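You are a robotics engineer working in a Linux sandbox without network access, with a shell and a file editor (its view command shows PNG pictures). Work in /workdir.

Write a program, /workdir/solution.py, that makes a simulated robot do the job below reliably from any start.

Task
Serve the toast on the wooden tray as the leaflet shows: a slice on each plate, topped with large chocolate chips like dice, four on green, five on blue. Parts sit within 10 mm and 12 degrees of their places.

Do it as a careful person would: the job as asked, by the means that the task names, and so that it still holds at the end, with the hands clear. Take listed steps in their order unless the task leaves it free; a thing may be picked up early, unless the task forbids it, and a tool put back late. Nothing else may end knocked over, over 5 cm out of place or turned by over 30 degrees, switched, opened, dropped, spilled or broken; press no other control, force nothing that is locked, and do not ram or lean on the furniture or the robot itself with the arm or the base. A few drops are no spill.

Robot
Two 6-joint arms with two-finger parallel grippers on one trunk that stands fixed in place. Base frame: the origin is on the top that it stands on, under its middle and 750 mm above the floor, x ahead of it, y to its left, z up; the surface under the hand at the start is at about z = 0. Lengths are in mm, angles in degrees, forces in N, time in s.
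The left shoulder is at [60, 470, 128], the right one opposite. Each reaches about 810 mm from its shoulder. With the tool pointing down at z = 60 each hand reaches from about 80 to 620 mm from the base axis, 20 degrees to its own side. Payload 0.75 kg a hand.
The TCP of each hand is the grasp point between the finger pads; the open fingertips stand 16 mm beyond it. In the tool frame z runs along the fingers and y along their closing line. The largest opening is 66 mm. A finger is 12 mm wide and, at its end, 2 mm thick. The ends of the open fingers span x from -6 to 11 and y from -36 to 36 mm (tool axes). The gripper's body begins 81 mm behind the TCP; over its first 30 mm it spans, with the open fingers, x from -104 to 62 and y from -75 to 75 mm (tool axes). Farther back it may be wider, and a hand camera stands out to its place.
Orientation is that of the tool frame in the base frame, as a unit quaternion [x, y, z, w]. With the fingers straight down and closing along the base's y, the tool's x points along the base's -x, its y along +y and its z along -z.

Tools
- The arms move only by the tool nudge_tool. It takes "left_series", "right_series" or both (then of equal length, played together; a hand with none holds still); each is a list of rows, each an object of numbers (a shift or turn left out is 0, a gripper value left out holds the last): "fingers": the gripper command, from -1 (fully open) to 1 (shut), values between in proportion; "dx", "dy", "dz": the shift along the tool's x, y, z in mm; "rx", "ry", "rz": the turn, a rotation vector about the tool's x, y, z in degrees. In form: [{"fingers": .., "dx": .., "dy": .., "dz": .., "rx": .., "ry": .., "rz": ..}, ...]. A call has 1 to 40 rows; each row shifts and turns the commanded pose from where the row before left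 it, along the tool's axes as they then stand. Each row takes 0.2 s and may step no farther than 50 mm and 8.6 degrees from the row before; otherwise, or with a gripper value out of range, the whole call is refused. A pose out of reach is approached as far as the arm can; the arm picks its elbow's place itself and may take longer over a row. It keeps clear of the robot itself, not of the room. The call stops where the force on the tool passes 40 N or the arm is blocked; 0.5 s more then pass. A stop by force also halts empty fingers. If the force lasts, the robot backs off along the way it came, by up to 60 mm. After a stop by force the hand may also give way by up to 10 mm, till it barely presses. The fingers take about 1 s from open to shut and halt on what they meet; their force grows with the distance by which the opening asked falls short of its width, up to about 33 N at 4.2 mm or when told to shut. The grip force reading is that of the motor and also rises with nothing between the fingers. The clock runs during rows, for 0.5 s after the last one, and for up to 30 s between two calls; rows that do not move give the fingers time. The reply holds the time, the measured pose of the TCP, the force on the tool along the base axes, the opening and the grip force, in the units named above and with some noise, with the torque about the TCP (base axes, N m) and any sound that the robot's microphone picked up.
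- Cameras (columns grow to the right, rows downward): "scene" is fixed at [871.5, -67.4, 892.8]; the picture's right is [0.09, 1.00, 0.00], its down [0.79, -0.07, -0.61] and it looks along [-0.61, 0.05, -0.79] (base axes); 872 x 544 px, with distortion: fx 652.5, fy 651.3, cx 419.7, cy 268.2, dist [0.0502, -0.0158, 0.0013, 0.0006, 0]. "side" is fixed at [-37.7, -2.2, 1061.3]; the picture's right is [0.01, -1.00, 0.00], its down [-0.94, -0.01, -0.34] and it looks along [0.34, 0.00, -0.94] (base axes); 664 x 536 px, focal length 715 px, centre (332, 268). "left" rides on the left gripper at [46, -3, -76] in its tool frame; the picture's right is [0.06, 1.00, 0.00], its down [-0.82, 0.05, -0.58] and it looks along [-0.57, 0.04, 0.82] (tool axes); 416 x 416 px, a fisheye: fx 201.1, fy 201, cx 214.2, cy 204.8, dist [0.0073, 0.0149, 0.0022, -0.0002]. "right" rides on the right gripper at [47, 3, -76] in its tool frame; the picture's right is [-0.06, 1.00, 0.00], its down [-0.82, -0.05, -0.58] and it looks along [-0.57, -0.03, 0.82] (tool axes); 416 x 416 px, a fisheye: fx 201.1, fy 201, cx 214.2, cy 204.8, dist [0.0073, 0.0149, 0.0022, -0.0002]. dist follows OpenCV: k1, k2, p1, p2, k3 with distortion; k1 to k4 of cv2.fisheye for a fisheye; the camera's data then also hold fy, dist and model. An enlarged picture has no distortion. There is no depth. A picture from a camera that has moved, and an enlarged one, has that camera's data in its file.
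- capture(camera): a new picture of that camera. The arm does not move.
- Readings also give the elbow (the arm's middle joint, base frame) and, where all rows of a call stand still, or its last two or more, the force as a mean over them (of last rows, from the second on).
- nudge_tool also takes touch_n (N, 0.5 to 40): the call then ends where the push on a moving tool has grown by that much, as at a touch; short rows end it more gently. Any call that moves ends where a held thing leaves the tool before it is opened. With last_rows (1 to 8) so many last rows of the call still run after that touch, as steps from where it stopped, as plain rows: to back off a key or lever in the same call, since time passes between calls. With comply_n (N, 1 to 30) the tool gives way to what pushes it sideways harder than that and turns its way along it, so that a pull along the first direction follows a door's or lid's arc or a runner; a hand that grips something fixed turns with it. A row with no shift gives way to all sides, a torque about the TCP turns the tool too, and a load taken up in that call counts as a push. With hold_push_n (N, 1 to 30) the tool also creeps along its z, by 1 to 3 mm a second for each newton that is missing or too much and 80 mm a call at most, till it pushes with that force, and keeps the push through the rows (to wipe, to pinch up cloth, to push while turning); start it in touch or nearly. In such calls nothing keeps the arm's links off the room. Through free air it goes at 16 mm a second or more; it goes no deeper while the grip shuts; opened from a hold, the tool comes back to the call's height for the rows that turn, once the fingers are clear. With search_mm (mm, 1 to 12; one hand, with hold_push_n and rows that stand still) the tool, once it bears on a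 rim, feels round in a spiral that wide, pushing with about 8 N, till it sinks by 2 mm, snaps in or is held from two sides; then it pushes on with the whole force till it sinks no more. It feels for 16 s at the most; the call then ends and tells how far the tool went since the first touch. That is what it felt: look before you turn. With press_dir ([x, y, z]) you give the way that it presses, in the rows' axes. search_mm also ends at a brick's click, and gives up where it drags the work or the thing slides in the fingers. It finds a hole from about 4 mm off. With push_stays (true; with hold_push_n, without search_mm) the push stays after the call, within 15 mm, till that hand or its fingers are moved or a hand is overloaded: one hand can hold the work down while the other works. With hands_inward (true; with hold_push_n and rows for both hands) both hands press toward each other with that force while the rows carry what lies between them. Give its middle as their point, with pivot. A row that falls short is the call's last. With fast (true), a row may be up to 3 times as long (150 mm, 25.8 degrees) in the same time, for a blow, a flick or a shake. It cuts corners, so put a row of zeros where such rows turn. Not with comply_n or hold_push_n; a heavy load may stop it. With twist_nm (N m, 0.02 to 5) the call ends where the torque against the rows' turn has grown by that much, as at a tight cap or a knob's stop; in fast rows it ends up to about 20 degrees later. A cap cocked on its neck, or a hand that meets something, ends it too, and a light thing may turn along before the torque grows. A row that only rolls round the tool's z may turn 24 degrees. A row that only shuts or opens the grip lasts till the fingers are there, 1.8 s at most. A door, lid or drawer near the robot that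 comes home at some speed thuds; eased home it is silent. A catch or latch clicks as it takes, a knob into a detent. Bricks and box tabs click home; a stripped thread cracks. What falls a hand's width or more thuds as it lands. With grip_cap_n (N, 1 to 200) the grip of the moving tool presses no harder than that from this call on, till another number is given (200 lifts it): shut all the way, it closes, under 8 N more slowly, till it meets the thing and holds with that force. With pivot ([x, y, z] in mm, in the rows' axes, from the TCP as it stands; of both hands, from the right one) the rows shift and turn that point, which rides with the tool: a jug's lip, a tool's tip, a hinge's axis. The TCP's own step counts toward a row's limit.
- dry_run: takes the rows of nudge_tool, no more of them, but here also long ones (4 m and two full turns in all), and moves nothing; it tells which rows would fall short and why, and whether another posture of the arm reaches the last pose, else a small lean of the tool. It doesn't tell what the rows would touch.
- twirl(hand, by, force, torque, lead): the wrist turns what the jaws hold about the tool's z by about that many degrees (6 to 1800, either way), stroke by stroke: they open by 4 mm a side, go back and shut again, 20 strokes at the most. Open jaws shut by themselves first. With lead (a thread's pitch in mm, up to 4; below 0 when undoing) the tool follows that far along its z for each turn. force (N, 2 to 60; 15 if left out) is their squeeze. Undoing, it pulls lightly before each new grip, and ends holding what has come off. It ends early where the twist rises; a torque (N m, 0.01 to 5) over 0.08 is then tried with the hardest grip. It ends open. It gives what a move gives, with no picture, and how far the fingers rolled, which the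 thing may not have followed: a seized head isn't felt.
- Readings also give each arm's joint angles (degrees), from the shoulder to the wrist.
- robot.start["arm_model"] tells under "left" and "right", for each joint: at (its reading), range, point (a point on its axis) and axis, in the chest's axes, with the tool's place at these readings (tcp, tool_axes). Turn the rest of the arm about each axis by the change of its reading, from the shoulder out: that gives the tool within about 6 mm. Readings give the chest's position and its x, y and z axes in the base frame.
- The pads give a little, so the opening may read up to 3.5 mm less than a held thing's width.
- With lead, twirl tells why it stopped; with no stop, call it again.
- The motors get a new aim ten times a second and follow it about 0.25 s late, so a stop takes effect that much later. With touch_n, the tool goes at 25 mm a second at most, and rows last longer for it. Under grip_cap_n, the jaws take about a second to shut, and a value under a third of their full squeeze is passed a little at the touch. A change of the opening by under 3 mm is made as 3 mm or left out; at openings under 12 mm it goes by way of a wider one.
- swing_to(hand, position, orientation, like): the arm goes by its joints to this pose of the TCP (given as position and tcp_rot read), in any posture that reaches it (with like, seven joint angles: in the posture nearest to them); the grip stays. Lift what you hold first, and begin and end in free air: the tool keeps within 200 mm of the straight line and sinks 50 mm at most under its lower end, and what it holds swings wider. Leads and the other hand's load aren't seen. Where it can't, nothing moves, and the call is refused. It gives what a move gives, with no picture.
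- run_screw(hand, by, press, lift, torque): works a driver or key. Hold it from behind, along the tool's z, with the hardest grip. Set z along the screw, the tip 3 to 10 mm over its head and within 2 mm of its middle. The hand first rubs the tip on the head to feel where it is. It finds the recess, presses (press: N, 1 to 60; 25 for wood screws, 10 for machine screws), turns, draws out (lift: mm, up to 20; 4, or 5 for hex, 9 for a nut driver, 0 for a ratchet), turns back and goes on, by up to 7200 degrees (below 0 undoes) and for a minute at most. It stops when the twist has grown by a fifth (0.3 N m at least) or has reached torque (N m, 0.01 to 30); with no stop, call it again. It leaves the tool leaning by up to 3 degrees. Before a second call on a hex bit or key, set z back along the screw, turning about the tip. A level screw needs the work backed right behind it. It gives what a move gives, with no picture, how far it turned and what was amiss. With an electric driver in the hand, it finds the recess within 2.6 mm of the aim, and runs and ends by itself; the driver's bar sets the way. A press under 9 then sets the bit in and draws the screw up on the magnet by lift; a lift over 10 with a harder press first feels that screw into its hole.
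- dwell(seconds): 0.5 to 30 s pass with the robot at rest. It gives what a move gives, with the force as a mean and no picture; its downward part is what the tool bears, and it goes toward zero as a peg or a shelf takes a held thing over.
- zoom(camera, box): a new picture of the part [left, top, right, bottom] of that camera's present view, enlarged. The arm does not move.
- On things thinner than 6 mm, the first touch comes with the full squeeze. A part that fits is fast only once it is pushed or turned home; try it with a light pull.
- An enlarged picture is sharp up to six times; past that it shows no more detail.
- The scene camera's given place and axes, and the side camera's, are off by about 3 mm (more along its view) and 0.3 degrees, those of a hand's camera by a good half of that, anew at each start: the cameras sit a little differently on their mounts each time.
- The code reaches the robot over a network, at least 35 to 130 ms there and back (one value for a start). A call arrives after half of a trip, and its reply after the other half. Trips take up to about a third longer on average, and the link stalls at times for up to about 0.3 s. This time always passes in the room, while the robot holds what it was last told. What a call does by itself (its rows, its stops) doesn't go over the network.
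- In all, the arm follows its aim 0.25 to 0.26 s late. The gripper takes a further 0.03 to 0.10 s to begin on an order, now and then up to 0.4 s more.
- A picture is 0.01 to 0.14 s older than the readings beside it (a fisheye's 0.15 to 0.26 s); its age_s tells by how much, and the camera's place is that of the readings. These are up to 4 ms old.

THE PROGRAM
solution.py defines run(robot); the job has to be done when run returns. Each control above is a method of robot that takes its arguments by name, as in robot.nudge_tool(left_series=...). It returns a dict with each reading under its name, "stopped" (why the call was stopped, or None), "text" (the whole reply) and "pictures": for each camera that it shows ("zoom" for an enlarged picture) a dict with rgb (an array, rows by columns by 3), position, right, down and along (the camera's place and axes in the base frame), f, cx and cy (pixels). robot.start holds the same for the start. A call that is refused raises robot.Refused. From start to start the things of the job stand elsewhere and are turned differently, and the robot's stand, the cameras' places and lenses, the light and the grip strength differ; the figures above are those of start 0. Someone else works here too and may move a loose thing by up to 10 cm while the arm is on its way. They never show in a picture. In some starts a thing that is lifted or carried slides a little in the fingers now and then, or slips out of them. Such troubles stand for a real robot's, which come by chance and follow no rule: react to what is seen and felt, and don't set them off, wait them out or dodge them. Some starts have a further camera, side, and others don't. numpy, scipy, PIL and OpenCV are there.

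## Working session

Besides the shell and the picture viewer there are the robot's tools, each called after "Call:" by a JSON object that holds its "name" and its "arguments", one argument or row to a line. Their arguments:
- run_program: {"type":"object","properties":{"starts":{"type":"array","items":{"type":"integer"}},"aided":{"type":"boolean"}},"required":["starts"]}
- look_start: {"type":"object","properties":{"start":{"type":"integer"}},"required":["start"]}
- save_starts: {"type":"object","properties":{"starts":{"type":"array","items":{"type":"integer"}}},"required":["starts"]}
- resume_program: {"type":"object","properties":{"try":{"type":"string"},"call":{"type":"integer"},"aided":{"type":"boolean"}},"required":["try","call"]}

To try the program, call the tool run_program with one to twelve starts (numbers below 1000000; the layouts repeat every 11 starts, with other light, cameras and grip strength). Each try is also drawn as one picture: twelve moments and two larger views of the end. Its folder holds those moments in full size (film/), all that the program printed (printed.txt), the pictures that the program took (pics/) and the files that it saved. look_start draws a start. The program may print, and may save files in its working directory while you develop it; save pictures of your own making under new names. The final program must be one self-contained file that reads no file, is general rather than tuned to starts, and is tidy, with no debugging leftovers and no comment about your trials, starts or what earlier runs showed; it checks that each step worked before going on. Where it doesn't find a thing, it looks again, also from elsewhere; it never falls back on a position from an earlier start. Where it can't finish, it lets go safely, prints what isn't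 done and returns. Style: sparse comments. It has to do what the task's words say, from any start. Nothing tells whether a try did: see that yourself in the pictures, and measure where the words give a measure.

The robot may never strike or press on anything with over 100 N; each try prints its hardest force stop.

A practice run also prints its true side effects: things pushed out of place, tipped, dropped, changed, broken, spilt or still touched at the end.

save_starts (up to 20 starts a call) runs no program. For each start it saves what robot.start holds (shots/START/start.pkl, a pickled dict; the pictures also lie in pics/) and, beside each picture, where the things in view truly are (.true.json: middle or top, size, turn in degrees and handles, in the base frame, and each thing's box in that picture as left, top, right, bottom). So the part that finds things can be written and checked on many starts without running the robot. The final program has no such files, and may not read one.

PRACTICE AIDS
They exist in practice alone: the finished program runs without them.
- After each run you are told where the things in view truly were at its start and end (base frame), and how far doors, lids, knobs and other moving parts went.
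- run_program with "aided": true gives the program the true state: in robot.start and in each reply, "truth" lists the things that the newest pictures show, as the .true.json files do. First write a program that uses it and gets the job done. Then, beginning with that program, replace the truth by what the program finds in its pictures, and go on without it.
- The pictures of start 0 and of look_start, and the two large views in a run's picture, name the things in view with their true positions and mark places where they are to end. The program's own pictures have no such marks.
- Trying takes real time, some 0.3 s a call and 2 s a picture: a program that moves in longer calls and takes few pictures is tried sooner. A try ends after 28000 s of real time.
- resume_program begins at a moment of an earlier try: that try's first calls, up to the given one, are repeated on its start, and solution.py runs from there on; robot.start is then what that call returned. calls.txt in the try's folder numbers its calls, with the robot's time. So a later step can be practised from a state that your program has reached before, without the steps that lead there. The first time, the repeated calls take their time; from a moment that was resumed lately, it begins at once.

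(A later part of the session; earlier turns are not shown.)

```bash
cd /workdir && cat src/50_scene.py src/60_room.py src/65_grips.py
```

```text
# What is where

class Scene:
    def __init__(self, robot):
        self.robot = robot
        self.belief = belief = Belief()
        self.left, self.right = self.arms = [Arm(robot, belief, s) for s in ('left', 'right')]
        self.fixed = [Camera(belief, name, camera_pose(picture), [2, 2, 4, .25, .25, .25])
                      for name, picture in robot.start['pictures'].items()
                      if name in ('scene', 'side')]
        self.tray = Tray(belief, 'tray')
        self.plates = {name: Plate(belief, name + ' plate') for name in PLATE_PLACES}
        self.dish = Dish(belief, 'dish')
        self.leaflet = Leaflet(belief, 'leaflet')
        self.rack = Rack(belief, 'rack')
        self.rack.slices = [Slice(belief, 'slice') for _ in SLICE_IN_RACK]
        for toast, pose in zip(self.rack.slices, SLICE_IN_RACK):
            toast.put(pose, np.zeros(6), self.rack)
        self.things = [self.tray, self.dish, *self.plates.values(), self.leaflet, self.rack,
                       *self.rack.slices]
        self.table = Table(belief, 'table')
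        self.chip = Chip(belief, 'chip')

    def other(self, arm):
        return self.left if arm is self.right else self.right

    def present(self):
        return [t for t in self.things if t.known or t.parent is self.rack and self.rack.known]

    def view(self, camera):
        time.sleep(0.25)
        picture = self.robot.capture(camera=camera.name)['pictures'][camera.name]
        if camera.parent:
            camera.parent.adopt(camera_pose(picture) @ inv(camera.parent.mount))
        return View(camera, picture)

    def robot_mask(self, view, margin=3):
        into = inv(view.camera.at())
        bodies = []
        for arm in self.arms:
            if arm is view.camera.parent:
                fingers = finger_pair(arm.opening, (0, 88)) + [grid((-30, 30), (-75, 75), (-81, -70))]
                bodies += [apply(into @ arm.at(), body) for body in fingers]
            else:
                bodies += [apply(into @ T, grid(*zip(*box))) for T, box in arm.boxes()]
        return view.cover(bodies, margin)

    def unhidden(self, view, hidden_by):
        into = inv(view.camera.at())
        bodies = [apply(into @ t.at(), hull) for t in hidden_by for hull in t.shapes()]
        return view.inside > (view.cover(bodies, 4) | self.robot_mask(view))

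    def usable(self, view, hidden_by):
        return np.float32(self.unhidden(view, hidden_by) & (view.bright > 35))

    def over(self, thing):
        return [t for t in self.things if t.known and t is not thing
                and (t.held(), t.rank) >= (thing.held(), thing.rank)]

    def beside(self, thing):
        return [t for t in self.things
                if t.known and t is not thing and not isinstance(t, thing.lies_on)]

    def sight_fingers(self, view):
        """The fingertips tell how the camera sits on its mount."""
        arm = view.camera.parent
        tips = Thing(self.belief, 'fingertips')
        tips.hulls, tips.colour = finger_pair(arm.opening, (0, 60)), 'dark'
        tips.put(arm.at(), np.zeros(6), arm)
        into = inv(view.camera.at()) @ arm.at()
        roots = view.cover([apply(into, f) for f in finger_pair(arm.opening, (50, 88))], 10)
        self.measure(view, tips, np.float32(view.inside > roots))

    def measure(self, view, thing, usable=None):
        """Fit a thing's outline: True if it is borne out, False if not, None if out of sight."""
        belief, camera = self.belief, view.camera
        states = camera.states() | thing.states()

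        def miss(x):
            return untwist(inv(pose) @ inv(camera.at(x)) @ thing.at(x))

        pose = inv(camera.at()) @ thing.at()
        spread = belief.spread(miss, states)[1] + np.diag(np.square([2, 2, 2, .7, .7, .7]))
        if usable is None:
            usable = self.usable(view, self.over(thing))
        fit = fit_outline(view, thing, pose, spread, usable)
        if fit.count < 25:
            return None
        if fit.support < 0.85 and not thing.held():
            fit = self.refit_if_moved(view, thing, fit, spread, usable)
        if fit.support < 0.55:
            return False if fit.support < 0.35 else None
        pose = fit.pose
        if belief.surprise(miss, states, fit.information) > 30:
            belief.loosen(thing.index, np.full(6, 10) if thing.held() else thing.play)
        belief.fuse(miss, states, fit.information)
        if isinstance(thing, Plate):
            pixels = view.pixels(apply(pose, thing.marks[::10]))[None]
            hues = sample(view.green + view.warm, pixels)[sample(usable, pixels) > 0.99]
            thing.hues += hues.tolist()
        return True

    def refit_if_moved(self, view, thing, fit, spread, usable):
        free = self.usable(view, self.beside(thing))
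        pose, score = search(thing, [view], [free], thing.at(), 50 if thing.parent else 130)
        if score < 0.3:
            return fit
        other = fit_outline(view, thing, inv(view.camera.at()) @ pose,
                            spread + np.diag(np.square(thing.play / 2)), usable)
        better = other.support * other.count > max(40, 1.1 * fit.support * fit.count)
        if not better or other.support < max(0.75, fit.support + 0.12):
            return fit
        thing.put(pose, thing.play, thing.parent)
        return other

    def find(self, thing, views, height=0.0):
        """Search the views for a thing, anywhere on the table."""
        if thing is self.leaflet:
            views = [v for v in views if v.camera.at()[0, 3] < self.tray.at()[0, 3] + 100]
        usable = [self.usable(view, self.beside(thing)) for view in views]
        middle = move(290, 0, height) @ Rz(bearing(thing.at()[:, 0]))
        pose, score = search(thing, views, usable, middle, (390, 560))
        if score < 0.45:
            return
        thing.put(pose, thing.play)
        thing.known = thing is self.leaflet or any([self.measure(view, thing) for view in views])

    def sight_chips(self, view, surface):
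        """Bring the list of the chips on a surface up to date, as far as the view shows it."""
        outline = surface.hulls[0]
        low, high = outline.min(0)[:2] - 12, outline.max(0)[:2] + 12
        plane = np.stack(np.meshgrid(*map(np.arange, low, high), surface.floor + 4, indexing='ij'), -1)
        points = apply(inv(view.camera.at()) @ surface.at(), plane.reshape(-1, 3))
        pixels = view.pixels(points).reshape(*plane.shape[:2], 2)
        tall = [t for t in self.over(surface) if t.held() or t.rank >= Rack.rank]
        shown = np.uint8(sample(np.float32(self.unhidden(view, tall)), pixels) > 0.99)
        shown = cv2.erode(shown, cv2.getStructuringElement(cv2.MORPH_ELLIPSE, (15, 15)))
        on_top = [t.corners(inv(surface.at()) @ t.at()) for t in self.over(surface) if not t.held()]

        def in_sight(chip):
            return within(outline, chip) and shown[tuple(np.int32(chip[:2] - low))]

        spots = dark_spots(np.log(sample(view.bright, pixels) + 8))
        found = filter(in_sight, (np.r_[low + spot, surface.floor] for spot in spots))
        found = [chip for chip in found if not any(within(cover, chip) for cover in on_top)]
        surface.chips = found + [chip for chip in surface.chips if not in_sight(chip)
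                                 and all(norm(chip - other) > 15 for other in found)]

    def look(self, camera):
        view = self.view(camera)
        seen = {t: self.measure(view, t) for t in self.things if t.known and t is not self.leaflet}
        return view, seen


# Ways through the room

GROUND, KEEP_OUT = 'ground', 'keep out'
FIXTURES = [(GROUND, solid(move(z=-500), (2000, 2000, 500))),
            ('stand', solid(move(z=50), (50, 50, 50), 50)),
            ('stand', solid(move(-20, 0, 500), (50, 32, 500), 30))]
FIXTURES += [(kind, solid(move(60, y, z), (r, r, z), r)) for y in (-470, 470) for kind, r, z in
             (('shoulder', 100, 10), ('shoulder', 75, 85), (KEEP_OUT, 130, 12), (KEEP_OUT, 100, 90))]
FIXTURES += [('wall', solid(move(y=y), (2000, 100, 2000))) for y in (-705, 780)]
SAFE_GAP = 8.0


class Room:
    """The room as an arm meets it. Its fingers and its load may touch what is named."""

    def __init__(self, scene, arm, opening, touching=(), without=(), load=None):
        self.arm = arm
        items = list(FIXTURES)
        for thing in scene.present():
            if thing.parent is not arm and thing not in without:
                items += [(thing, (thing.at() @ T, half, r)) for T, half, r in thing.solids]
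        if scene.tray.known:
            items.append((GROUND, solid(scene.tray.at(), (170, 90, TRAY_FLOOR))))
        for T, (low, high) in scene.other(arm).boxes():
            items.append(('arm', solid(T @ move(*np.add(low, high) / 2),
                                       np.subtract(high, low) / 2 + 20)))
        self.into = np.array([inv(s[0]) for _, s in items])
        self.radius = np.array([[s[2]] for _, s in items])
        self.core = np.array([s[1] for _, s in items]) - self.radius * [1, 1, 0]
        load = np.zeros((0, 3)) if load is None else load
        fingers = np.vstack(finger_pair(opening, (0, 7, 14, 21, 28, 36, 45, 60, 75)))
        self.points = np.vstack([load, fingers, HAND_POINTS])
        self.allowance = np.zeros((len(items), len(self.points) + sum(map(len, LINK_POINTS))))
        self.allowance[:, len(load):len(load) + len(fingers)] = SAFE_GAP - 1
        self.allowance[[owner in touching for owner, _ in items], :len(load) + len(fingers)] = 1e3
        self.allowance[[owner == KEEP_OUT for owner, _ in items], :len(load)] = 1e3

    def distances(self, points):
        local = points @ self.into[:, :3, :3].transpose(0, 2, 1) + self.into[:, None, :3, 3]
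        x, y, z = (abs(local) - self.core[:, None]).transpose(2, 0, 1)

        def corner(a, b):
            return np.hypot(np.maximum(a, 0), np.maximum(b, 0)) + np.minimum(np.maximum(a, b), 0)

        return corner(corner(x, y) - self.radius, z)

    def clearance(self, q):
        upper, fore, tool = self.arm.links(q)
        points = np.vstack([apply(tool, self.points), apply(upper, LINK_POINTS[0]),
                            apply(fore, LINK_POINTS[1])])
        return (self.distances(points) + self.allowance).min()

    def ease(self, *poses):
        """From 0 where a pose cannot be taken to 1 where hand and joints have room to spare."""
        angles = [self.arm.joints(pose) for pose in poses]
        bend = min(map(joint_room, angles))
        if bend <= 0:
            return 0.0
        gap = max(0, min(map(self.clearance, angles)) - SAFE_GAP)
        return (1 - math.exp(-bend / 10)) * (1 - math.exp(-gap / 8))

    def sweep(self, start, end, step):
        """About the shoulder, changing height, reach and lean evenly."""
        arm = self.arm
        a, b = (bearing((pose - arm.base)[:3, 3]) for pose in (start, end))
        first, last = (Rz(-c) @ inv(arm.base) @ pose for c, pose in ((a, start), (b, end)))
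        shift, spin = last[:3, 3] - first[:3, 3], untwist(inv(first) @ last)[3:]
        arc = np.radians(b - a) * norm(first[:2, 3] + last[:2, 3]) / 2
        count = 1 + int(max(np.hypot(arc, norm(shift)), 5 * (norm(spin) + abs(b - a))) / step)
        return [arm.joints(arm.base @ Rz(a + t * (b - a)) @ move(*t * shift) @ first
                           @ twist(np.r_[0, 0, 0, t * spin])) for t in eased(count)]

    def unwind(self, start, end, step):
        a, b = self.arm.joints(start), self.arm.joints(end)
        count = 1 + int(norm((b - a) * [9, 7, 7, 5, 5, 5]) / step)
        return [a + t * (b - a) for t in eased(count)]

    def detour(self, via, start, end, step):
        return self.unwind(start, via, step) + self.unwind(via, end, step)

    def route(self, start, end, step):
        """The lowest clear way: up, across and down."""
        arm = self.arm
        ends = [arm.joints(start), arm.joints(end)]
        gaps = [min(SAFE_GAP, self.clearance(q) - 1) for q in ends]
        bend = min(0, *map(joint_room, ends)) - 3
        ways = list(itertools.product((0, 70, 110, 160, 220, 280, 340), (self.sweep, self.unwind)))
        for height, q, roll, fold in itertools.product((0, 140), ends, ends, (-20, 10, -50)):
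            via = arm.links(np.r_[q[0], fold, 70 - fold, roll[3:]])[2]
            ways.append((height, functools.partial(self.detour, via)))
        best, most = None, -12
        for height, across in ways:
            a, b = (move(z=max(0, height - pose[2, 3])) @ pose for pose in (start, end))
            legs = [arm.line(start, a, step), across(a, b, step), arm.line(b, end, step)]
            path = sum(legs, [])
            jump = abs(np.diff(ends[:1] + path, axis=0)).max()
            if min(map(joint_room, path)) < bend or jump > 25:
                continue
            spare = min(gain * (self.clearance(q) - gap) for leg, gap, gain in
                        zip(legs, (gaps[0], 20, gaps[1]), (3, 1, 3)) for q in leg)
            if spare >= 0:
                return path
            if spare > most:
                best, most = path, spare
        return best


def joint_room(q):
    return min((q - JOINT_LOW).min(), (JOINT_HIGH - q).min())


# Grips: tool poses in the frame of what is gripped

PUSH_OPENING = 44.0
CHIP_OPENING = 25.0


def aimed(position, heading, lean=0.0, roll=0.0):
    """A tool pose that points down, leaning toward a heading."""
    return move(*position) @ Rz(heading) @ Ry(180 - lean) @ Rz(roll)


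def up(pose, height):
    return move(z=height) @ pose


def back(pose, distance):
    return pose @ move(z=-distance)


def about(point, spin):
    return move(*point) @ twist(np.r_[0, 0, 0, spin]) @ move(*-point)


def rim_grip(roll):
    """One finger under a plate's rim and one on it."""
    return aimed((-PLATE_RADIUS, 0, PLATE_RIM), 0, 45) @ move(-2.5, 0, 14) @ Rz(roll) @ move(*-TIP)


def to_edge(way):
    """A pose in a slice's frame, moved along its y to the slice's edge."""
    steps = [way @ move(y=r) for r in np.arange(0, 70, 0.5)]
    return [pose for pose in steps if within(SLICE_OUTLINE, pose[:, 3])][-1]


def face_grip(side, roll):
    """A finger on each face of a slice, coming from its round end (side 0) or from beside it."""
    return to_edge(move(y=15) @ Rz(-side)) @ move(y=-22) @ Rx(90) @ Rz(roll) @ move(*-TIP)


def edge_touch(side, lean, roll):
    """Both fingertips, set PUSH_OPENING apart, against one edge of a slice."""
    way = move(y=-6) @ Rz(side)
    a, b = (to_edge(way @ move(x=s * PUSH_OPENING / 2))[:3, 3] for s in (-1, 1))
    outward = unit(np.cross([0, 0, 1], b - a))
    return aimed((a + b) / 2 + 5 * outward, bearing(-outward), lean, roll) @ move(*-TIP)


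def laying(grip, slope):
    """Tool poses that lay a slice down at the origin.

    It is stood on its far edge. The open lower finger then lets the near edge down, turned so
    steep that it does not drag the slice as it leaves.
    """
    edges = np.array([(1.0, 0, 0), (-1, 0, 0), (0, 1, 0), (0, -1, 0)])
    near = edges[np.argmin(edges @ grip[:3, 2])]
    axis, under = np.cross(near, [0, 0, 1]), [0, 0, -SLICE_THICKNESS / 2]
    tip = apply(grip, TIP) * [1, 1, 0]
    foot = near * (SLICE_OUTLINE @ near[:2]).min() + under
    edge = to_edge(move(*tip) @ Rz(bearing(near) - 90))[:3, 3]
    opened = up(grip, (FULLY_OPEN - SLICE_THICKNESS) / 2)

    def propping(angle, steepness, overlap):
        return (about(foot, angle * axis) @ about(edge + under, (steepness - angle) * axis)
                @ move(*edge - tip - overlap * near) @ opened)

    lowered = propping(4, 66, 1)
    return [about(foot, slope * axis) @ grip, propping(slope - 18, 62, 16), lowered,
            move(*14 * near + [0, 0, 9]) @ lowered]
```

```bash
cd /workdir && cat src/70_job.py
```

```text
# The job

# For the left hand; the right one mirrors them.
REST = ((300, 440, 300), 0, 0)
LOOKOUTS = [((240, 250, 330), -70, 0), ((200, 200, 330), -25, 32), ((330, 360, 330), -20, 0),
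            ((90, 230, 330), -85, 0), ((350, 200, 300), -45, 15)]
TOLERANCE, TURN_TOLERANCE = 10.0, 12.0
ATTEMPTS = 7

# A way to pick or place: how easy it is, tool poses in free air before and after, and its terms.
Option = collections.namedtuple('Option', 'ease before after terms')
Plan = collections.namedtuple('Plan', 'merit arm pick place', defaults=(0.0, None, None, None))


def best(plans):
    return max(plans, key=lambda plan: plan.merit, default=Plan())


class Hands(Scene):
    """Moving, looking and holding, whatever the thing."""

    def go(self, arm, pose, opening=None):
        arm.sync()
        load = arm.load.corners(inv(arm.at()) @ arm.load.at()) if arm.load else None
        room = Room(self, arm, max(arm.opening, opening or 0), load=load)
        path = room.route(arm.at(), pose, 16 if arm.load else 26)
        if path is None:
            raise Trouble(f'the {arm.side} arm has no clear way')
        arm.follow(path, opening)

    def station(self, spot, arms=None):
        (x, y, z), heading, lean = spot
        for arm in sorted(arms or self.arms, key=lambda arm: arm.sign * arm.at()[1, 3]):
            pose = aimed((x, y * arm.sign, z), heading * arm.sign, lean)
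            if not arm.load and norm(untwist(inv(pose) @ arm.at())) > 25:
                self.go(arm, pose, FULLY_OPEN)

    def survey(self):
        """Look from one place after another till every thing has been seen."""
        unseen = [t for t in self.things if t.parent is not self.rack and not t.held()]
        for count, spot in enumerate(LOOKOUTS):
            self.station(spot)
            views, verdicts = zip(*map(self.look, self.fixed + [arm.camera for arm in self.arms]))
            for thing in list(unseen):
                thing.known = any(seen.get(thing) for seen in verdicts)
                if not thing.known and (count or thing.rank < Rack.rank):
                    self.find(thing, views)
                if thing.known:
                    unseen.remove(thing)
            if not unseen:
                break
        missing = [thing.name for thing in unseen if thing is not self.leaflet]
        if missing:
            raise Trouble('not found: ' + ', '.join(missing))

    def see(self, camera, *needed):
        """Look, and make sure that the needed things are there and nothing has been moved."""
        before = {t: t.at() for t in self.things if t.known and not t.held()}
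        view, seen = self.look(camera)
        for thing, pose in before.items():
            if norm((thing.at() - pose)[:3, 3]) > 15:
                raise Trouble(f'the {thing.name} has moved')
        for thing in needed:
            if not seen.get(thing, True):
                raise Trouble(f'the {thing.name} is not where it was')
        return view

    def transfer(self, arm, thing, picks, places):
        """The best pair of a pick and a place that clear ways lead to."""
        def merit(pair):
            way = arm.joints(pair[0].after) - arm.joints(pair[1].before)
            return pair[0].ease * pair[1].ease * math.exp(-norm(way) / 600)

        pairs = [(a, b) for a in picks if a.ease for b in places if b.ease]
        pairs.sort(key=merit)
        for _ in range(10):
            if not pairs:
                break
            pick, place = pairs.pop()
            loaded = Room(self, arm, 15, without=[thing], load=thing.corners(inv(pick.terms)))
            if not arm.load and not Room(self, arm, FULLY_OPEN).route(arm.at(), pick.before, 40):
                pairs = [pair for pair in pairs if pair[0] is not pick]
            elif loaded.route(pick.after, place.before, 40):
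                return Plan(merit((pick, place)), arm, pick, place)
        return Plan()

    def approach(self, thing, planner, opening):
        self.station(REST)
        plan = planner()
        if not plan.merit:
            raise Trouble(f'the {thing.name} cannot be reached')
        self.go(plan.arm, plan.pick.before, opening)
        return plan.arm, plan.pick.terms

    def pinch(self, arm, thing, force, widths):
        arm.fingers(0, force)
        if not widths[0] < arm.opening < widths[1]:
            raise Trouble(f'the fingers missed the {thing.name}')
        arm.load = thing

    def carry(self, arm, places):
        """Take the load to the best of the places."""
        held = Option(1.0, arm.at(), arm.at(), inv(arm.load.at()) @ arm.at())
        plan = self.transfer(arm, arm.load, [held], places)
        if not plan.merit:
            raise Trouble(f'the {arm.load.name} cannot be brought to its place')
        self.go(arm, plan.place.before)
        return plan.place.terms

    def withdraw(self, arm):
        """Get a hand away from the things after a step was broken off."""
        arm.send([{'dx': 0.0}] * 3)
        if arm.load and arm.opening < 1:
            arm.load.put(arm.load.at(), np.zeros(6))
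            arm.load.known, arm.load = False, None
        if not arm.load and arm.opening < 16:
            arm.fingers(arm.opening + 12)
        room = Room(self, arm, arm.opening)
        for distance, height in ((30, 0), (0, 40), (0, 40)):
            pose = up(back(arm.at(), distance), height)
            if room.clearance(arm.angles()) < 60 and joint_room(arm.joints(pose)) > -5:
                arm.slide(pose, 8)


class Job(Hands):
    def __init__(self, robot):
        super().__init__(robot)
        self.end = 0
        self.served = {}
        self.attempts = collections.Counter()
        self.accepted = set()

    # Plates

    def plate_place(self, name):
        return self.tray.at() @ Rz(self.end) @ move(PLATE_PLACES[name], 0, TRAY_FLOOR)

    def plate_miss(self, name):
        plate = self.plates[name]
        if not plate.known or plate.held():
            return math.inf
        off = inv(self.plate_place(name)) @ plate.at()
        return max(norm(off[:3, 3]) / TOLERANCE, tilt(off) / TURN_TOLERANCE)

    def rim_options(self, arm, plate, pose, grip):
        room = Room(self, arm, 13, touching=(GROUND, plate), without=[plate])
        options = []
        for heading in range(0, 360, 10):
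            tool = pose @ Rz(heading) @ grip
            ease = room.ease(tool, back(tool, 15), up(tool, 55), up(back(tool, 45), 70))
            options.append(Option(ease, up(back(tool, 45), 70), up(tool, 55), Rz(heading) @ grip))
        return options

    def plate_places(self, arm, name, grip):
        options = self.rim_options(arm, self.plates[name], self.plate_place(name), grip)
        return [option._replace(before=option.after) for option in options]

    def plan_plate(self, name):
        plate = self.plates[name]
        return best(self.transfer(arm, plate, self.rim_options(arm, plate, plate.at(), grip),
                                  self.plate_places(arm, name, grip))
                    for arm in self.arms for grip in map(rim_grip, (90, -90)))

    def pick_plate(self, name):
        plate = self.plates[name]
        arm, grip = self.approach(plate, lambda: self.plan_plate(name), 17)
        self.see(arm.camera, plate)
        arm.slide(back(plate.at() @ grip, 40))
        arm.arrive(back(plate.at() @ grip, 24), 1.5)
        self.see(arm.camera, plate)
        arm.slide(back(plate.at() @ grip, 17))
        arm.arrive(plate.at() @ grip, 3)
        self.pinch(arm, plate, 200, (1, 8))
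        droop = about(apply(arm.at(), PINCH), 11 * unit(np.cross([0, 0, 1], arm.at()[:3, 2])))
        plate.put(droop @ plate.at(), [3, 3, 6, 4, 4, 0], arm)
        arm.grip = grip
        arm.slide(up(arm.at(), 55), 8)
        self.see(arm.camera, plate)

    def set_plate(self, name):
        plate = self.plates[name]
        if not plate.held():
            self.pick_plate(name)
        arm = plate.parent
        self.carry(arm, self.plate_places(arm, name, arm.grip))
        for camera in self.fixed:
            self.see(camera)
        for height in (24, 2):
            self.belief.loosen(plate.index, [4, 4, 4, 3, 3, 0])
            self.see(arm.camera, plate)
            droop = tilt(plate.at()) * unit(np.cross(plate.at()[:3, 2], [0, 0, 1]))
            level = about(apply(arm.at(), PINCH), droop) @ plate.at()
            shift = (self.plate_place(name) - level)[:3, 3]
            arm.slide(up(move(*shift) @ arm.at(), height), 6)
        arm.fingers(13)
        arm.load = None
        plate.put(self.plate_place(name), [6, 6, 0.5, 0.3, 0.3, 0], self.tray)
        arm.slide(back(arm.at(), 40), 8)
        arm.slide(up(arm.at(), 60))
        self.see(arm.camera, plate)

    # Slices

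    def slice_place(self, name):
        """Between the place on the tray and the middle of the plate as it stands."""
        place, plate = self.plate_place(name), self.plates[name]
        return move(*(plate.at() - place)[:2, 3] * 0.6, SLICE_ON_PLATE) @ place

    def slice_miss(self, name):
        toast = self.served.get(name)
        if not toast or not toast.known or toast.held():
            return math.inf
        off = untwist(inv(self.slice_place(name)) @ toast.at())
        return max(norm(off[:3]) / TOLERANCE, norm(off[3:]) / TURN_TOLERANCE)

    def slice_places(self, arm, name, toast, grip):
        narrow, wide = (Room(self, arm, opening, (GROUND, self.plates[name]), [toast])
                        for opening in (15, FULLY_OPEN))
        options = []
        for face, slope in itertools.product((0, 180), (37, 45, 53)):
            stood, *open_poses = [self.slice_place(name) @ pose
                                  for pose in laying(Ry(face) @ grip, slope)]
            ease = min(narrow.ease(stood, up(stood, 40)), wide.ease(stood, *open_poses))
            options.append(Option(ease * (1.3 - slope / 100), up(stood, 40), None, (face, slope)))
        return options

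    def plan_slice(self, name, toast):
        plans = []
        for arm in self.arms:
            room = Room(self, arm, 30, without=[toast])
            for side, roll in itertools.product(range(-90, 91, 15), (0, 180)):
                grip = face_grip(side, roll)
                tool = toast.at() @ grip
                ease = room.ease(tool, back(tool, 70), up(tool, 60))
                ease *= math.cos(math.radians(wrap(4 * side) / 4)) ** 3
                if ease:
                    pick = Option(ease, back(tool, 70), up(tool, 60), grip)
                    places = self.slice_places(arm, name, toast, grip)
                    plans.append(self.transfer(arm, toast, [pick], places))
        return best(plans)

    def pick_slice(self, name):
        self.station(REST)
        plans = {t: self.plan_slice(name, t) for t in self.rack.slices if t.parent is self.rack}
        if not plans:
            raise Trouble('no slice is left in the rack')
        toast = max(plans, key=lambda t: plans[t].merit)
        arm, grip = self.approach(toast, lambda: plans[toast], 30)
        self.see(arm.camera, self.rack)
        arm.arrive(back(toast.at() @ grip, 32), 2)
        self.see(arm.camera, self.rack)
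        arm.arrive(toast.at() @ grip, 1)
        self.pinch(arm, toast, 5, (6, 14))
        toast.put(toast.at(), [2, 2, 1, 2, 2, 2], arm)
        toast.known, self.served[name] = True, toast
        arm.slide(up(arm.at(), 60), 8)

    def lay_slice(self, name):
        toast = self.served[name]
        arm = toast.parent
        face, slope = self.carry(arm, self.slice_places(arm, name, toast, inv(toast.at()) @ arm.at()))
        toast.put(toast.at() @ Ry(face), [4, 4, 1, 1.5, 1.5, 4], arm)
        for camera in [arm.camera] + self.fixed:
            self.see(camera)
        stood, *open_poses = [self.slice_place(name) @ pose
                              for pose in laying(inv(toast.at()) @ arm.at(), slope)]
        arm.arrive(up(stood, 3), 2)
        arm.fingers(22)
        arm.load = None
        toast.put(self.slice_place(name), toast.play, self.tray)
        arm.fingers(FULLY_OPEN)
        for pose in open_poses:
            arm.slide(pose, 6)
        self.inspect(arm, toast)

    def push_slice(self, name):
        toast = self.served[name]

        def plans():
            tips = TIP + np.outer([-1, 1], [0, PUSH_OPENING / 2, 0])
            for arm in self.arms:
                room = Room(self, arm, PUSH_OPENING, (GROUND, self.plates[name], toast))
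                for terms in itertools.product(range(0, 360, 90), (-20, 0, 12, 25, 40), (0, 180)):
                    touch = edge_touch(*terms)
                    start, end = toast.at() @ touch, self.slice_place(name) @ touch
                    outward = (toast.at() @ Rz(terms[0]))[:3, 1]
                    gain = max(0, *(apply(start, tips) - apply(end, tips)) @ outward)
                    ease = room.ease(start, end, up(start, 50)) * (1 - abs(terms[1] - 12) / 60)
                    option = Option(ease, up(move(*6 * outward) @ start, 50), None, (touch, outward))
                    yield Plan(gain * ease ** 0.3, arm, option)

        arm, (touch, outward) = self.approach(toast, lambda: best(plans()), PUSH_OPENING)
        self.see(arm.camera, toast)
        start = move(*6 * outward) @ toast.at() @ touch
        arm.arrive(up(start, 12), 1.5)
        arm.slide(up(start, 2), 6)
        arm.slide(self.slice_place(name) @ touch, 3)
        arm.slide(up(move(*4 * outward) @ arm.at(), 4), 6)
        toast.put(toast.at() @ twist(0.7 * untwist(inv(toast.at()) @ self.slice_place(name))),
                  toast.play, self.tray)
        self.inspect(arm, toast)

    def set_slice(self, name):
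        toast = self.served.get(name)
        if toast and toast.known and not toast.held():
            self.push_slice(name)
            return
        if not toast:
            self.pick_slice(name)
        self.lay_slice(name)

    def inspect(self, arm, surface):
        """Look at a thing and the chips on it from straight above."""
        arm.slide(up(arm.at(), max(0, 80 - arm.at()[2, 3])))
        room, middle = Room(self, arm, FULLY_OPEN), surface.at()[:3, 3]
        heading = bearing(middle - arm.base[:3, 3])
        poses = {lean: aimed(middle, heading, lean) @ move(-25, 0, -100) for lean in (0, 10, 20, 30)}
        self.go(arm, poses[max(poses, key=lambda k: room.ease(poses[k]) * (60 - k))], FULLY_OPEN)
        view, seen = self.look(arm.camera)
        if not seen.get(surface):
            raise Trouble(f'the {surface.name} is not where it should be')
        self.sight_chips(view, surface)

    # Chips

    def chip_place(self, name, spot):
        """In the slice's frame: between the place on the tray and the one on the slice."""
        planned = apply(inv(self.served[name].at()) @ self.plate_place(name), (*spot, SLICE_ON_PLATE))
        return np.r_[(planned[:2] + spot) / 2, Slice.floor]

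    def chip_miss(self, name, spot):
        if self.slice_miss(name) == math.inf:
            return math.inf
        misses = [norm(chip - self.chip_place(name, spot)) for chip in self.served[name].chips]
        return min(misses, default=math.inf) / TOLERANCE

    def spare_chips(self, name, spot):
        """Chips that hold no other place, stray ones first."""
        for surface in [*self.served.values(), *self.plates.values(), self.tray, self.table, self.dish]:
            taken = [self.chip_place(n, s) for n, toast in self.served.items() if toast is surface
                     for s in CHIP_PLACES[n] if (n, s) != (name, spot)]
            for chip in surface.chips:
                if all(norm(chip - place) > TOLERANCE for place in taken):
                    yield surface, chip

    def chip_options(self, arm, surface, point, grip):
        room = Room(self, arm, CHIP_OPENING, (GROUND, surface))
        others = [apply(surface.at(), chip) for chip in surface.chips if norm(chip - point) > 3]
        point = apply(surface.at(), point)
        options = []
        for heading in range(0, 360, 15):
            tool = move(*point) @ Rz(heading) @ grip
            tips = apply(tool, np.vstack(finger_pair(CHIP_OPENING, [5])))
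            gap = min([norm(tips - other).min() for other in others] + [16])
            ease = room.ease(up(tool, 5), up(tool, 45)) * max(0.01, gap / 8 - 1)
            options.append(Option(ease, up(tool, 45), up(tool, 45), Rz(heading) @ grip))
        return options

    def plan_chip(self, source, target):
        plans = []
        for arm, lean in itertools.product(self.arms, (0, 12, 24, 36)):
            grip = aimed((0, 0, 0.8 + lean / 12), 0, lean) @ move(*-TIP)
            picks, places = (self.chip_options(arm, *spot, grip) for spot in (source, target))
            plan = self.transfer(arm, self.chip, picks, places)
            plans.append(plan._replace(merit=plan.merit * (1 - lean / 60)))
        return best(plans)

    def pick_chip(self, name, spot):
        arm = min(self.arms, key=lambda arm: norm((arm.base - self.dish.at())[:3, 3]))
        self.station(REST, [self.other(arm)])
        if not any(self.spare_chips(name, spot)):
            self.inspect(arm, self.dish)
        surface, chip = next(self.spare_chips(name, spot), (None, None))
        if not surface:
            raise Trouble('no spare chip is to be seen')
        plan = self.plan_chip((surface, chip), (self.served[name], self.chip_place(name, spot)))
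        if not plan.merit:
            raise Trouble('the chip cannot be reached')
        arm, grip = plan.arm, plan.pick.terms
        self.go(arm, plan.pick.before, CHIP_OPENING)
        self.sight_chips(self.see(arm.camera, surface), surface)
        surface.chips.sort(key=lambda other: norm(other - chip))
        if not surface.chips or norm(surface.chips[0] - chip) > 12:
            raise Trouble('the chip is not where it was')
        foot = move(*apply(surface.at(), surface.chips.pop(0)))
        arm.arrive(up(foot @ grip, 12), 1.2)
        arm.arrive(foot @ grip, 1.5)
        self.pinch(arm, self.chip, 6, (9, 19))
        self.chip.put(foot, np.zeros(6), arm)
        arm.grip = grip
        arm.slide(up(arm.at(), 45), 10)

    def set_chip(self, name, spot):
        if not self.chip.held():
            self.pick_chip(name, spot)
        arm, toast = self.chip.parent, self.served[name]
        grip = self.carry(arm, self.chip_options(arm, toast, self.chip_place(name, spot), arm.grip))
        self.see(arm.camera, toast)
        tool = move(*apply(toast.at(), self.chip_place(name, spot))) @ grip
        arm.arrive(up(tool, 9), 1.2)
        arm.slide(up(tool, 1), 6)
        arm.fingers(CHIP_OPENING)
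        arm.load = None
        self.chip.put(tool, np.zeros(6))
        self.inspect(arm, toast)

    # The whole

    def end_merit(self, end):
        """How well the arms can serve with the tray taken this way round; its ends are alike."""
        self.end = end
        standing = {name: plate.rest for name, plate in self.plates.items()}
        merits = []
        for name, plate in self.plates.items():
            merits.append(self.plan_plate(name).merit)
            plate.rest = self.plate_place(name) @ inv(plate.at()) @ plate.rest
        merits += [best(self.plan_slice(name, t) for t in self.rack.slices).merit for name in standing]
        for name, plate in self.plates.items():
            plate.rest = standing[name]
        as_pictured = self.plate_place('green')[0, 1] > 0.7
        return min(merits) * (3 if as_pictured else 1)

    def goals(self):
        """What is to be done, in the leaflet's order, each with its miss and its step."""
        for name in PLATE_PLACES:
            yield f'{name} plate on the tray', self.plate_miss(name), (self.set_plate, name)
        for name in PLATE_PLACES:
            yield f'slice on the {name} plate', self.slice_miss(name), (self.set_slice, name)
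        for name, spots in CHIP_PLACES.items():
            for number, spot in enumerate(spots, 1):
                yield f'chip {number} on {name}', self.chip_miss(name, spot), (self.set_chip, name, spot)

    def next_goal(self):
        """A part is held to well under the tolerance at first, and less strictly with each attempt."""
        for goal, miss, step in self.goals():
            if miss > min(0.9, 1 if goal in self.accepted else 0.35 + 0.12 * self.attempts[goal]):
                self.accepted.discard(goal)
                return goal, step
            self.accepted.add(goal)
        return None, None

    def serve(self):
        for arm in self.arms:
            self.sight_fingers(self.view(arm.camera))
        self.survey()
        blue, green = sorted(self.plates.values(), key=lambda plate: np.median(plate.hues))
        self.plates = {'green': green, 'blue': blue}
        for name, plate in self.plates.items():
            plate.name = name + ' plate'
        self.station(REST)
        self.end = max((0, 180), key=self.end_merit)
        while True:
            goal, step = self.next_goal()
            if not goal:
                break
            self.attempts[goal] += 1
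            if self.attempts[goal] > ATTEMPTS:
                raise Trouble(f'no success with: {goal}')
            try:
                step[0](*step[1:])
            except Trouble as trouble:
                print(f'{goal}: {trouble}; looking again')
                for arm in self.arms:
                    self.withdraw(arm)
                self.survey()
        self.station(REST)


def run(robot):
    Job(robot).serve()
```

```bash
cd /workdir && cat dev/hooks.py dev/talk.py dev/ed.py dev/mock.py dev/m1.py dev/replay.py dev/calls.py dev/x4.py
```

```text
# ---- development hooks
import faulthandler, pickle, traceback
np.set_printoptions(precision=1, suppress=True, linewidth=220)
_plain_run = run
class _Recorder:
    def __init__(s, robot):
        s.robot, s.start, s.Refused, s.log, s.truth, s.t, s.n = robot, robot.start, robot.Refused, [], robot.start.get('truth'), 0, 0
    def __getattr__(s, name):
        def call(**kw):
            if len(s.log) > 2500: raise RuntimeError('too many calls')
            try: r = getattr(s.robot, name)(**kw)
            except s.robot.Refused as e:
                print('REFUSED', name, e); s.log.append((name, kw, e.args)); raise
            d = {k: v for k, v in r.items() if k != 'pictures'}
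            d['pictures'] = {c: {k: v for k, v in p.items() if k != 'rgb'} for c, p in (r.get('pictures') or {}).items()}
            s.log.append((name, kw, d)); s.t = r.get('time_s', s.t)
            if d['pictures']: s.truth = r.get('truth'); s.n += 1
            else: s.last = r
            if r.get('stopped'): print('STOPPED', len(s.log), r['stopped'])
            for line in r['text'].split('\n'):
                if 'sound' in line.lower() or 'heard' in line.lower(): print('SOUND', len(s.log), line)
            return r
        return call
def true_of(robot, key, near):
    c = [t for t in (robot.truth or []) if key in t['name']]
    return min(c, key=lambda t: norm(np.array(t['centre']) - near)) if c else None
def tell(scene, thing, note=''):
    T = thing.at(); c = apply(T, (thing.hulls[0].min(0) + thing.hulls[0].max(0)) / 2); t = true_of(scene.robot, {'rack': 'stand'}.get(thing.name, thing.name), c)
    s = f'[{len(scene.robot.log)} p{scene.robot.n} {scene.robot.t:.0f}s] {note} {thing.name} {c} yaw {bearing(T[:, 0]):.0f} tilt {tilt(T):.0f}'
    if t: s += f" | true {t['centre']} yaw {t['yaw']} tilt {t['tilt']} z {t['foot_top_z']}"
    print(s)
def run(robot):
    faulthandler.dump_traceback_later(2400, exit=True)
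    rec = _Recorder(robot)
    try: _plain_run(rec)
    except Exception: traceback.print_exc(file=__import__('sys').stdout)
    finally:
        faulthandler.cancel_dump_traceback_later()
        print('calls', len(rec.log), 'pics', rec.n, 'time', rec.t)
        if 'JOB' not in globals():
            with open('log.pkl', 'wb') as f: pickle.dump(dict(start=robot.start, log=rec.log), f)


def _wrap(cls, name, before=None, after=None):
    f = getattr(cls, name)
    def g(s, *a, **k):
        if before: before(s, *a, **k)
        r = f(s, *a, **k)
        if after: after(s, r, *a, **k)
        return r
    setattr(cls, name, g)
def _at(s): return f'[{len(s.robot.log)} p{s.robot.n}]'
def _true(s, key, name, spot=(0, 0)):
    place = s.plate_place(name); tr = true_of(s.robot, 'tray', np.zeros(3)); t = true_of(s.robot, key, apply(place, (*spot, 15)))
    if not tr or not t: return ''
    yaw = tr['yaw'] + 180 * (abs(wrap(tr['yaw'] - bearing(place[:, 0]))) > 90)
    p = apply(inv(move(*tr['centre'][:2]) @ Rz(yaw) @ move(PLATE_PLACES[name] + spot[0], spot[1])), t['centre'])
    return f"T {p[:2]} z{t['foot_top_z'][0]:.0f}-{t['foot_top_z'][1]:.0f} y{wrap(t['yaw'] - yaw):.0f} t{t['tilt']}"
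def _looked(s, r, cam):
    bad = [t.name for t, v in r[1].items() if v is False and not t.held()]
    if bad: print(_at(s), cam.name, 'misses', bad)
_wrap(Scene, 'look', after=_looked)
_wrap(Scene, 'refit_if_moved', after=lambda s, r, v, t, fit, *a: r is not fit and print(_at(s), 'refit', t.name, f'{fit.support:.2f}->{r.support:.2f}'))
_wrap(Hands, 'pinch', after=lambda s, r, arm, t, *a: print(f'{arm.side[0]} op {arm.opening}', end=' '))
_wrap(Hands, 'carry', after=lambda s, r, arm, p: print(f'-> {arm.opening} h{wrap(bearing(arm.at()[:, 2]) - bearing(s.plate_place("blue")[:, 0])):.0f} l{180 - tilt(arm.at()):.0f}', end=' '))
_wrap(Job, 'set_plate', after=lambda s, r, n: print(_at(s), n, (inv(s.plate_place(n)) @ s.plates[n].at())[:3, 3], _true(s, n, n)))
_wrap(Job, 'set_slice', after=lambda s, r, n: print(_at(s), 'slice', untwist(inv(up(s.plate_place(n), SLICE_ON_PLATE)) @ s.served[n].at()), _true(s, 'slice', n, (0, 2.7))))
def _chip(s, r, n, spot):
    c = min(s.served[n].chips, key=lambda c: norm(c - s.chip_place(n, spot)), default=np.zeros(3))
    print(_at(s), 'chip', f'm{s.chip_miss(n, spot):.2f}', apply(inv(s.plate_place(n)) @ s.served[n].at(), c)[:2] - spot, _true(s, 'chip', n, spot))
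_wrap(Job, 'set_chip', after=_chip)
def sub(f,a,b):
    f=[g for g in __import__('glob').glob('/workdir/src/*.py') if f in g][0] if '/' not in f else f
    s=open(f).read(); assert s.count(a)==1,(f,s.count(a),a); open(f,'w').write(s.replace(a,b))
"""kinematic mock: perfect beliefs, no pictures"""
exec(open('/workdir/dev/load.py').read())
def _follow(a,path,opening=None,**k):
    a.q=np.array(path[-1]); a.weight=a.torques(a.q); a.rows+=len(path)
    if opening is not None: a.opening=opening
    m=min(map(joint_room,path))
    if m<-5: print('   joint limit',a.side,round(m),a.q)
def _fingers(a,opening,force=None): a.opening=opening or {200:3,5:9}.get(force,14)
Arm.follow=_follow; Arm.fingers=_fingers; Arm.sync=lambda a:None; Arm.rows=0
Scene.look=lambda s,c:(None,{t:True for t in s.things})
LAY=[((255,17,22),(122,290),(201,-276),(373,320,-109),(482,-259),(473,85)),((281,12,83),(158,305),(148,-307),(377,327,-94),(531,-251),(473,142)),((287,28,177),(172,271),(150,-197),(400,239,-90),(497,-375),(538,-11)),((260,-45,4),(208,301),(278,-294),(426,239,-122),(478,-271),(545,60)),((273,-42,-170),(206,325),(242,-360),(424,167,-104),(457,-321),(522,0)),((269,9,-15),(179,287),(166,-261),(438,263,-106),(439,-389),(520,-14)),((274,-12,1),(163,277),(263,-298),(457,202,-94),(481,-380),(537,-28)),((286,20,174),(214,306),(147,-254),(403,265,-84),(448,-286),(527,82)),((245,0,-90),(18,178),(123,-274),(360,281,-94),(362,-290),(476,28)),((242,9,90),(222,350),(62,-269),(398,302,-85),(379,-348),(480,25)),((266,-14,21),(173,266),(243,-429),(433,266,-107),(501,-343),(535,15))]
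def world(n):
    j=Job(Shot(n)); L=LAY[n%11]
    for th,c,dy in zip((j.tray,j.plates['green'],j.plates['blue'],j.rack,j.dish,j.leaflet),L,(0,0,0,90,0,0)):
        th.put(move(*c[:2])@Rz((c+(0,))[2]+dy),np.zeros(6)); th.known=True
    for a in j.arms:
        (x,y,z),h,l=REST; a.follow([a.joints(aimed((x,y*a.sign,z),h,l))])
    return j
Arm.send=lambda *a,**k:None
exec(open('/workdir/dev/mock.py').read())
def _chips(s,view,surface):
    if surface is s.dish and not hasattr(s,'filled'):
        s.filled=1; surface.chips=[np.r_[47*np.cos(a),47*np.sin(a),4.2] for a in np.arange(7)*2*np.pi/7]+[np.r_[17,0,4.2],np.r_[-17,0,4.2]]
    if isinstance(surface,Slice) and s.chip.rest[2,3]>5 and not s.chip.held():
        p=apply(inv(surface.at())@s.chip.rest,TIP); p[2]=6; surface.chips.append(p)
Scene.sight_chips=_chips; Scene.sight_fingers=lambda s,v:None; Scene.view=lambda s,c:None; Hands.survey=lambda s:None
_c=Hands.carry
def carry(s,arm,places):
    r=_c(s,arm,places); p=[o for o in places if o.terms is r][0]
    print(f'{arm.side[0]}:{arm.load.name[:5]} {p.ease:.2f}', r if isinstance(r,tuple) else f'{180-tilt(r):.0f}',end=' | '); return r
Hands.carry=carry
for n in (map(int,sys.argv[1:]) if sys.argv[1:] else range(11)):
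    j=world(n); t0=time.time(); j.plates['green'].hues=[1]; j.plates['blue'].hues=[0]
    try: j.serve()
    except Trouble as e: print('FAIL',e)
    print(f'\n== {n} end {j.end} rows {j.left.rows+j.right.rows} {time.time()-t0:.1f}s')
"""python3 dev/replay.py RUN [x-file] : re-run the program on a run's recorded replies"""
exec(open('/workdir/dev/load.py').read())
class Replay:
    replay=True
    class Refused(Exception): pass
    def __init__(s,d):
        L=pickle.load(open(f'{d}/log.pkl','rb')); s.start=L['start']; s.log=L['log']; s.i=0
        s.files=sorted((f for f in glob.glob(f'{d}/pics/*.png') if '/000_' not in f),key=lambda f:int(f.split('/')[-1].split('_')[0])); k=0
        for name,kw,r in s.log:
            if isinstance(r,dict) and r['pictures']: r['file']=s.files[k] if k<len(s.files) else None; k+=1; r['pic']=k
    def __getattr__(s,name):
        def call(**kw):
            pic=name in('capture','zoom')
            if pic:
                while s.i<len(s.log) and s.log[s.i][0] not in('capture','zoom'):
                    if isinstance(s.log[s.i][2],dict):
                        for a in JOB[0].arms: a.read(s.log[s.i][2])
                    s.i+=1
            if s.i>=len(s.log): raise SystemExit('log ends')
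            n,k,r=s.log[s.i]
            if not pic and n in('capture','zoom'): return dict(s.lastmove,stopped=None)
            s.i+=1
            if isinstance(r,tuple): raise s.Refused(*r)
            if pic:
                if k['camera']!=kw['camera']: raise SystemExit(f'diverged at {s.i}')
                r=dict(r,pictures={c:dict(p,rgb=cv2.imread(r['file'])[...,::-1]) for c,p in r['pictures'].items()})
            else: s.lastmove=r
            return r
        return call
JOB=[]; IMS={}
_i=Scene.__init__
def _init(s,r): JOB.append(s); _i(s,r)
Scene.__init__=_init
_v=Scene.view; _last=[]
def flush(s):
    for n,v in _last:
        if not WANT or n in WANT: im=overlay(s,v); cv2.putText(im,str(n),(4,16),0,.55,(255,255,0),2); IMS[n]=im
    _last.clear()
def _view(s,c):
    v=_v(s,c); _last.append((s.robot.n,v)); return v
Scene.view=_view
_s=Arm.send
def _send(a,*p,**k): flush(JOB[0]); return _s(a,*p,**k)
Arm.send=_send
def parse(a): return [n for p in a.split(',') for n in (range(int(p.split('-')[0]),int(p.split('-')[-1])+1))]
if __name__=='__main__':
    WANT=parse(sys.argv[2])
    for f in sys.argv[3:]+['/workdir/dev/hooks.py']: exec(compile(open(f).read(),f,'exec'))
    try: run(Replay('/workdir/runs/'+sys.argv[1]))
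    except SystemExit as e: print(e)
    flush(JOB[0]); ims=[cv2.resize(i,(416,260),interpolation=cv2.INTER_AREA) if i.shape[1]>416 and any(j.shape[1]==416 for j in IMS.values()) and len(IMS)>4 else i for i in IMS.values()]
    if ims: sheet(ims,4 if max(i.shape[1] for i in ims)==416 else 2)
import pickle,sys
L=pickle.load(open(f'/workdir/runs/{sys.argv[1]}/log.pkl','rb'))['log']
a,b=map(int,sys.argv[2].split('-'))
for i in range(a,min(b,len(L))+1):
    n,k,r=L[i-1]
    if n in('capture','zoom') or not isinstance(r,dict): print(i,n,k.get('camera')); continue
    h=k.get('hand') or ('left' if 'left_series' in k else 'right'); rows=k.get(h+'_series',[])
    print(i,h,len(rows),[round(x['fingers'],2) for x in rows if 'fingers' in x],r['time_s'],r[h+'_position'],'F',r[h+'_wrist_force'],'op',r[h+'_opening'],r[h+'_gripper_force'],[round(q) for q in r[h+'_joint angles']],r['stopped'] or '')
    if len(sys.argv)>3: print('   ',r['text'][-300:])


def run(robot):
    job = Job(robot)
    for arm in job.arms:
        job.sight_fingers(job.view(arm.camera))
    job.survey()
    job.station(REST)
    ask = {281: 11.4, 269: 11, 245: 10.5}[round(true_of(robot, 'tray', np.zeros(3))['centre'][0])]
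    job.slice_places = lambda arm, *a: [Option(1, arm.at(), None, None)]
    def pinch(arm, *a):
        def send(rows):
            r = robot.robot.nudge_tool(left_series=rows)
            return f"{r['left_opening']}/{r['left_gripper_force']}" + '!' * bool(r['stopped'])
        for k in range(12):
            arm.fingers((30, 18, 15)[k % 3])
            row = {'fingers': 1 - ask / 33}
            if k >= 6: row['dx'] = 0.2 * (-1) ** k
            print(send([row] + [{'dx': 0.0}] * (k % 2)), *[send([{'dx': 0.0}]) for _ in range(6)])
        arm.fingers(30); arm.slide(back(arm.at(), 50))
        raise Trouble
    job.pinch = pinch
    print(ask)
    try: job.pick_slice('green')
    except Trouble as e: print(e)
```

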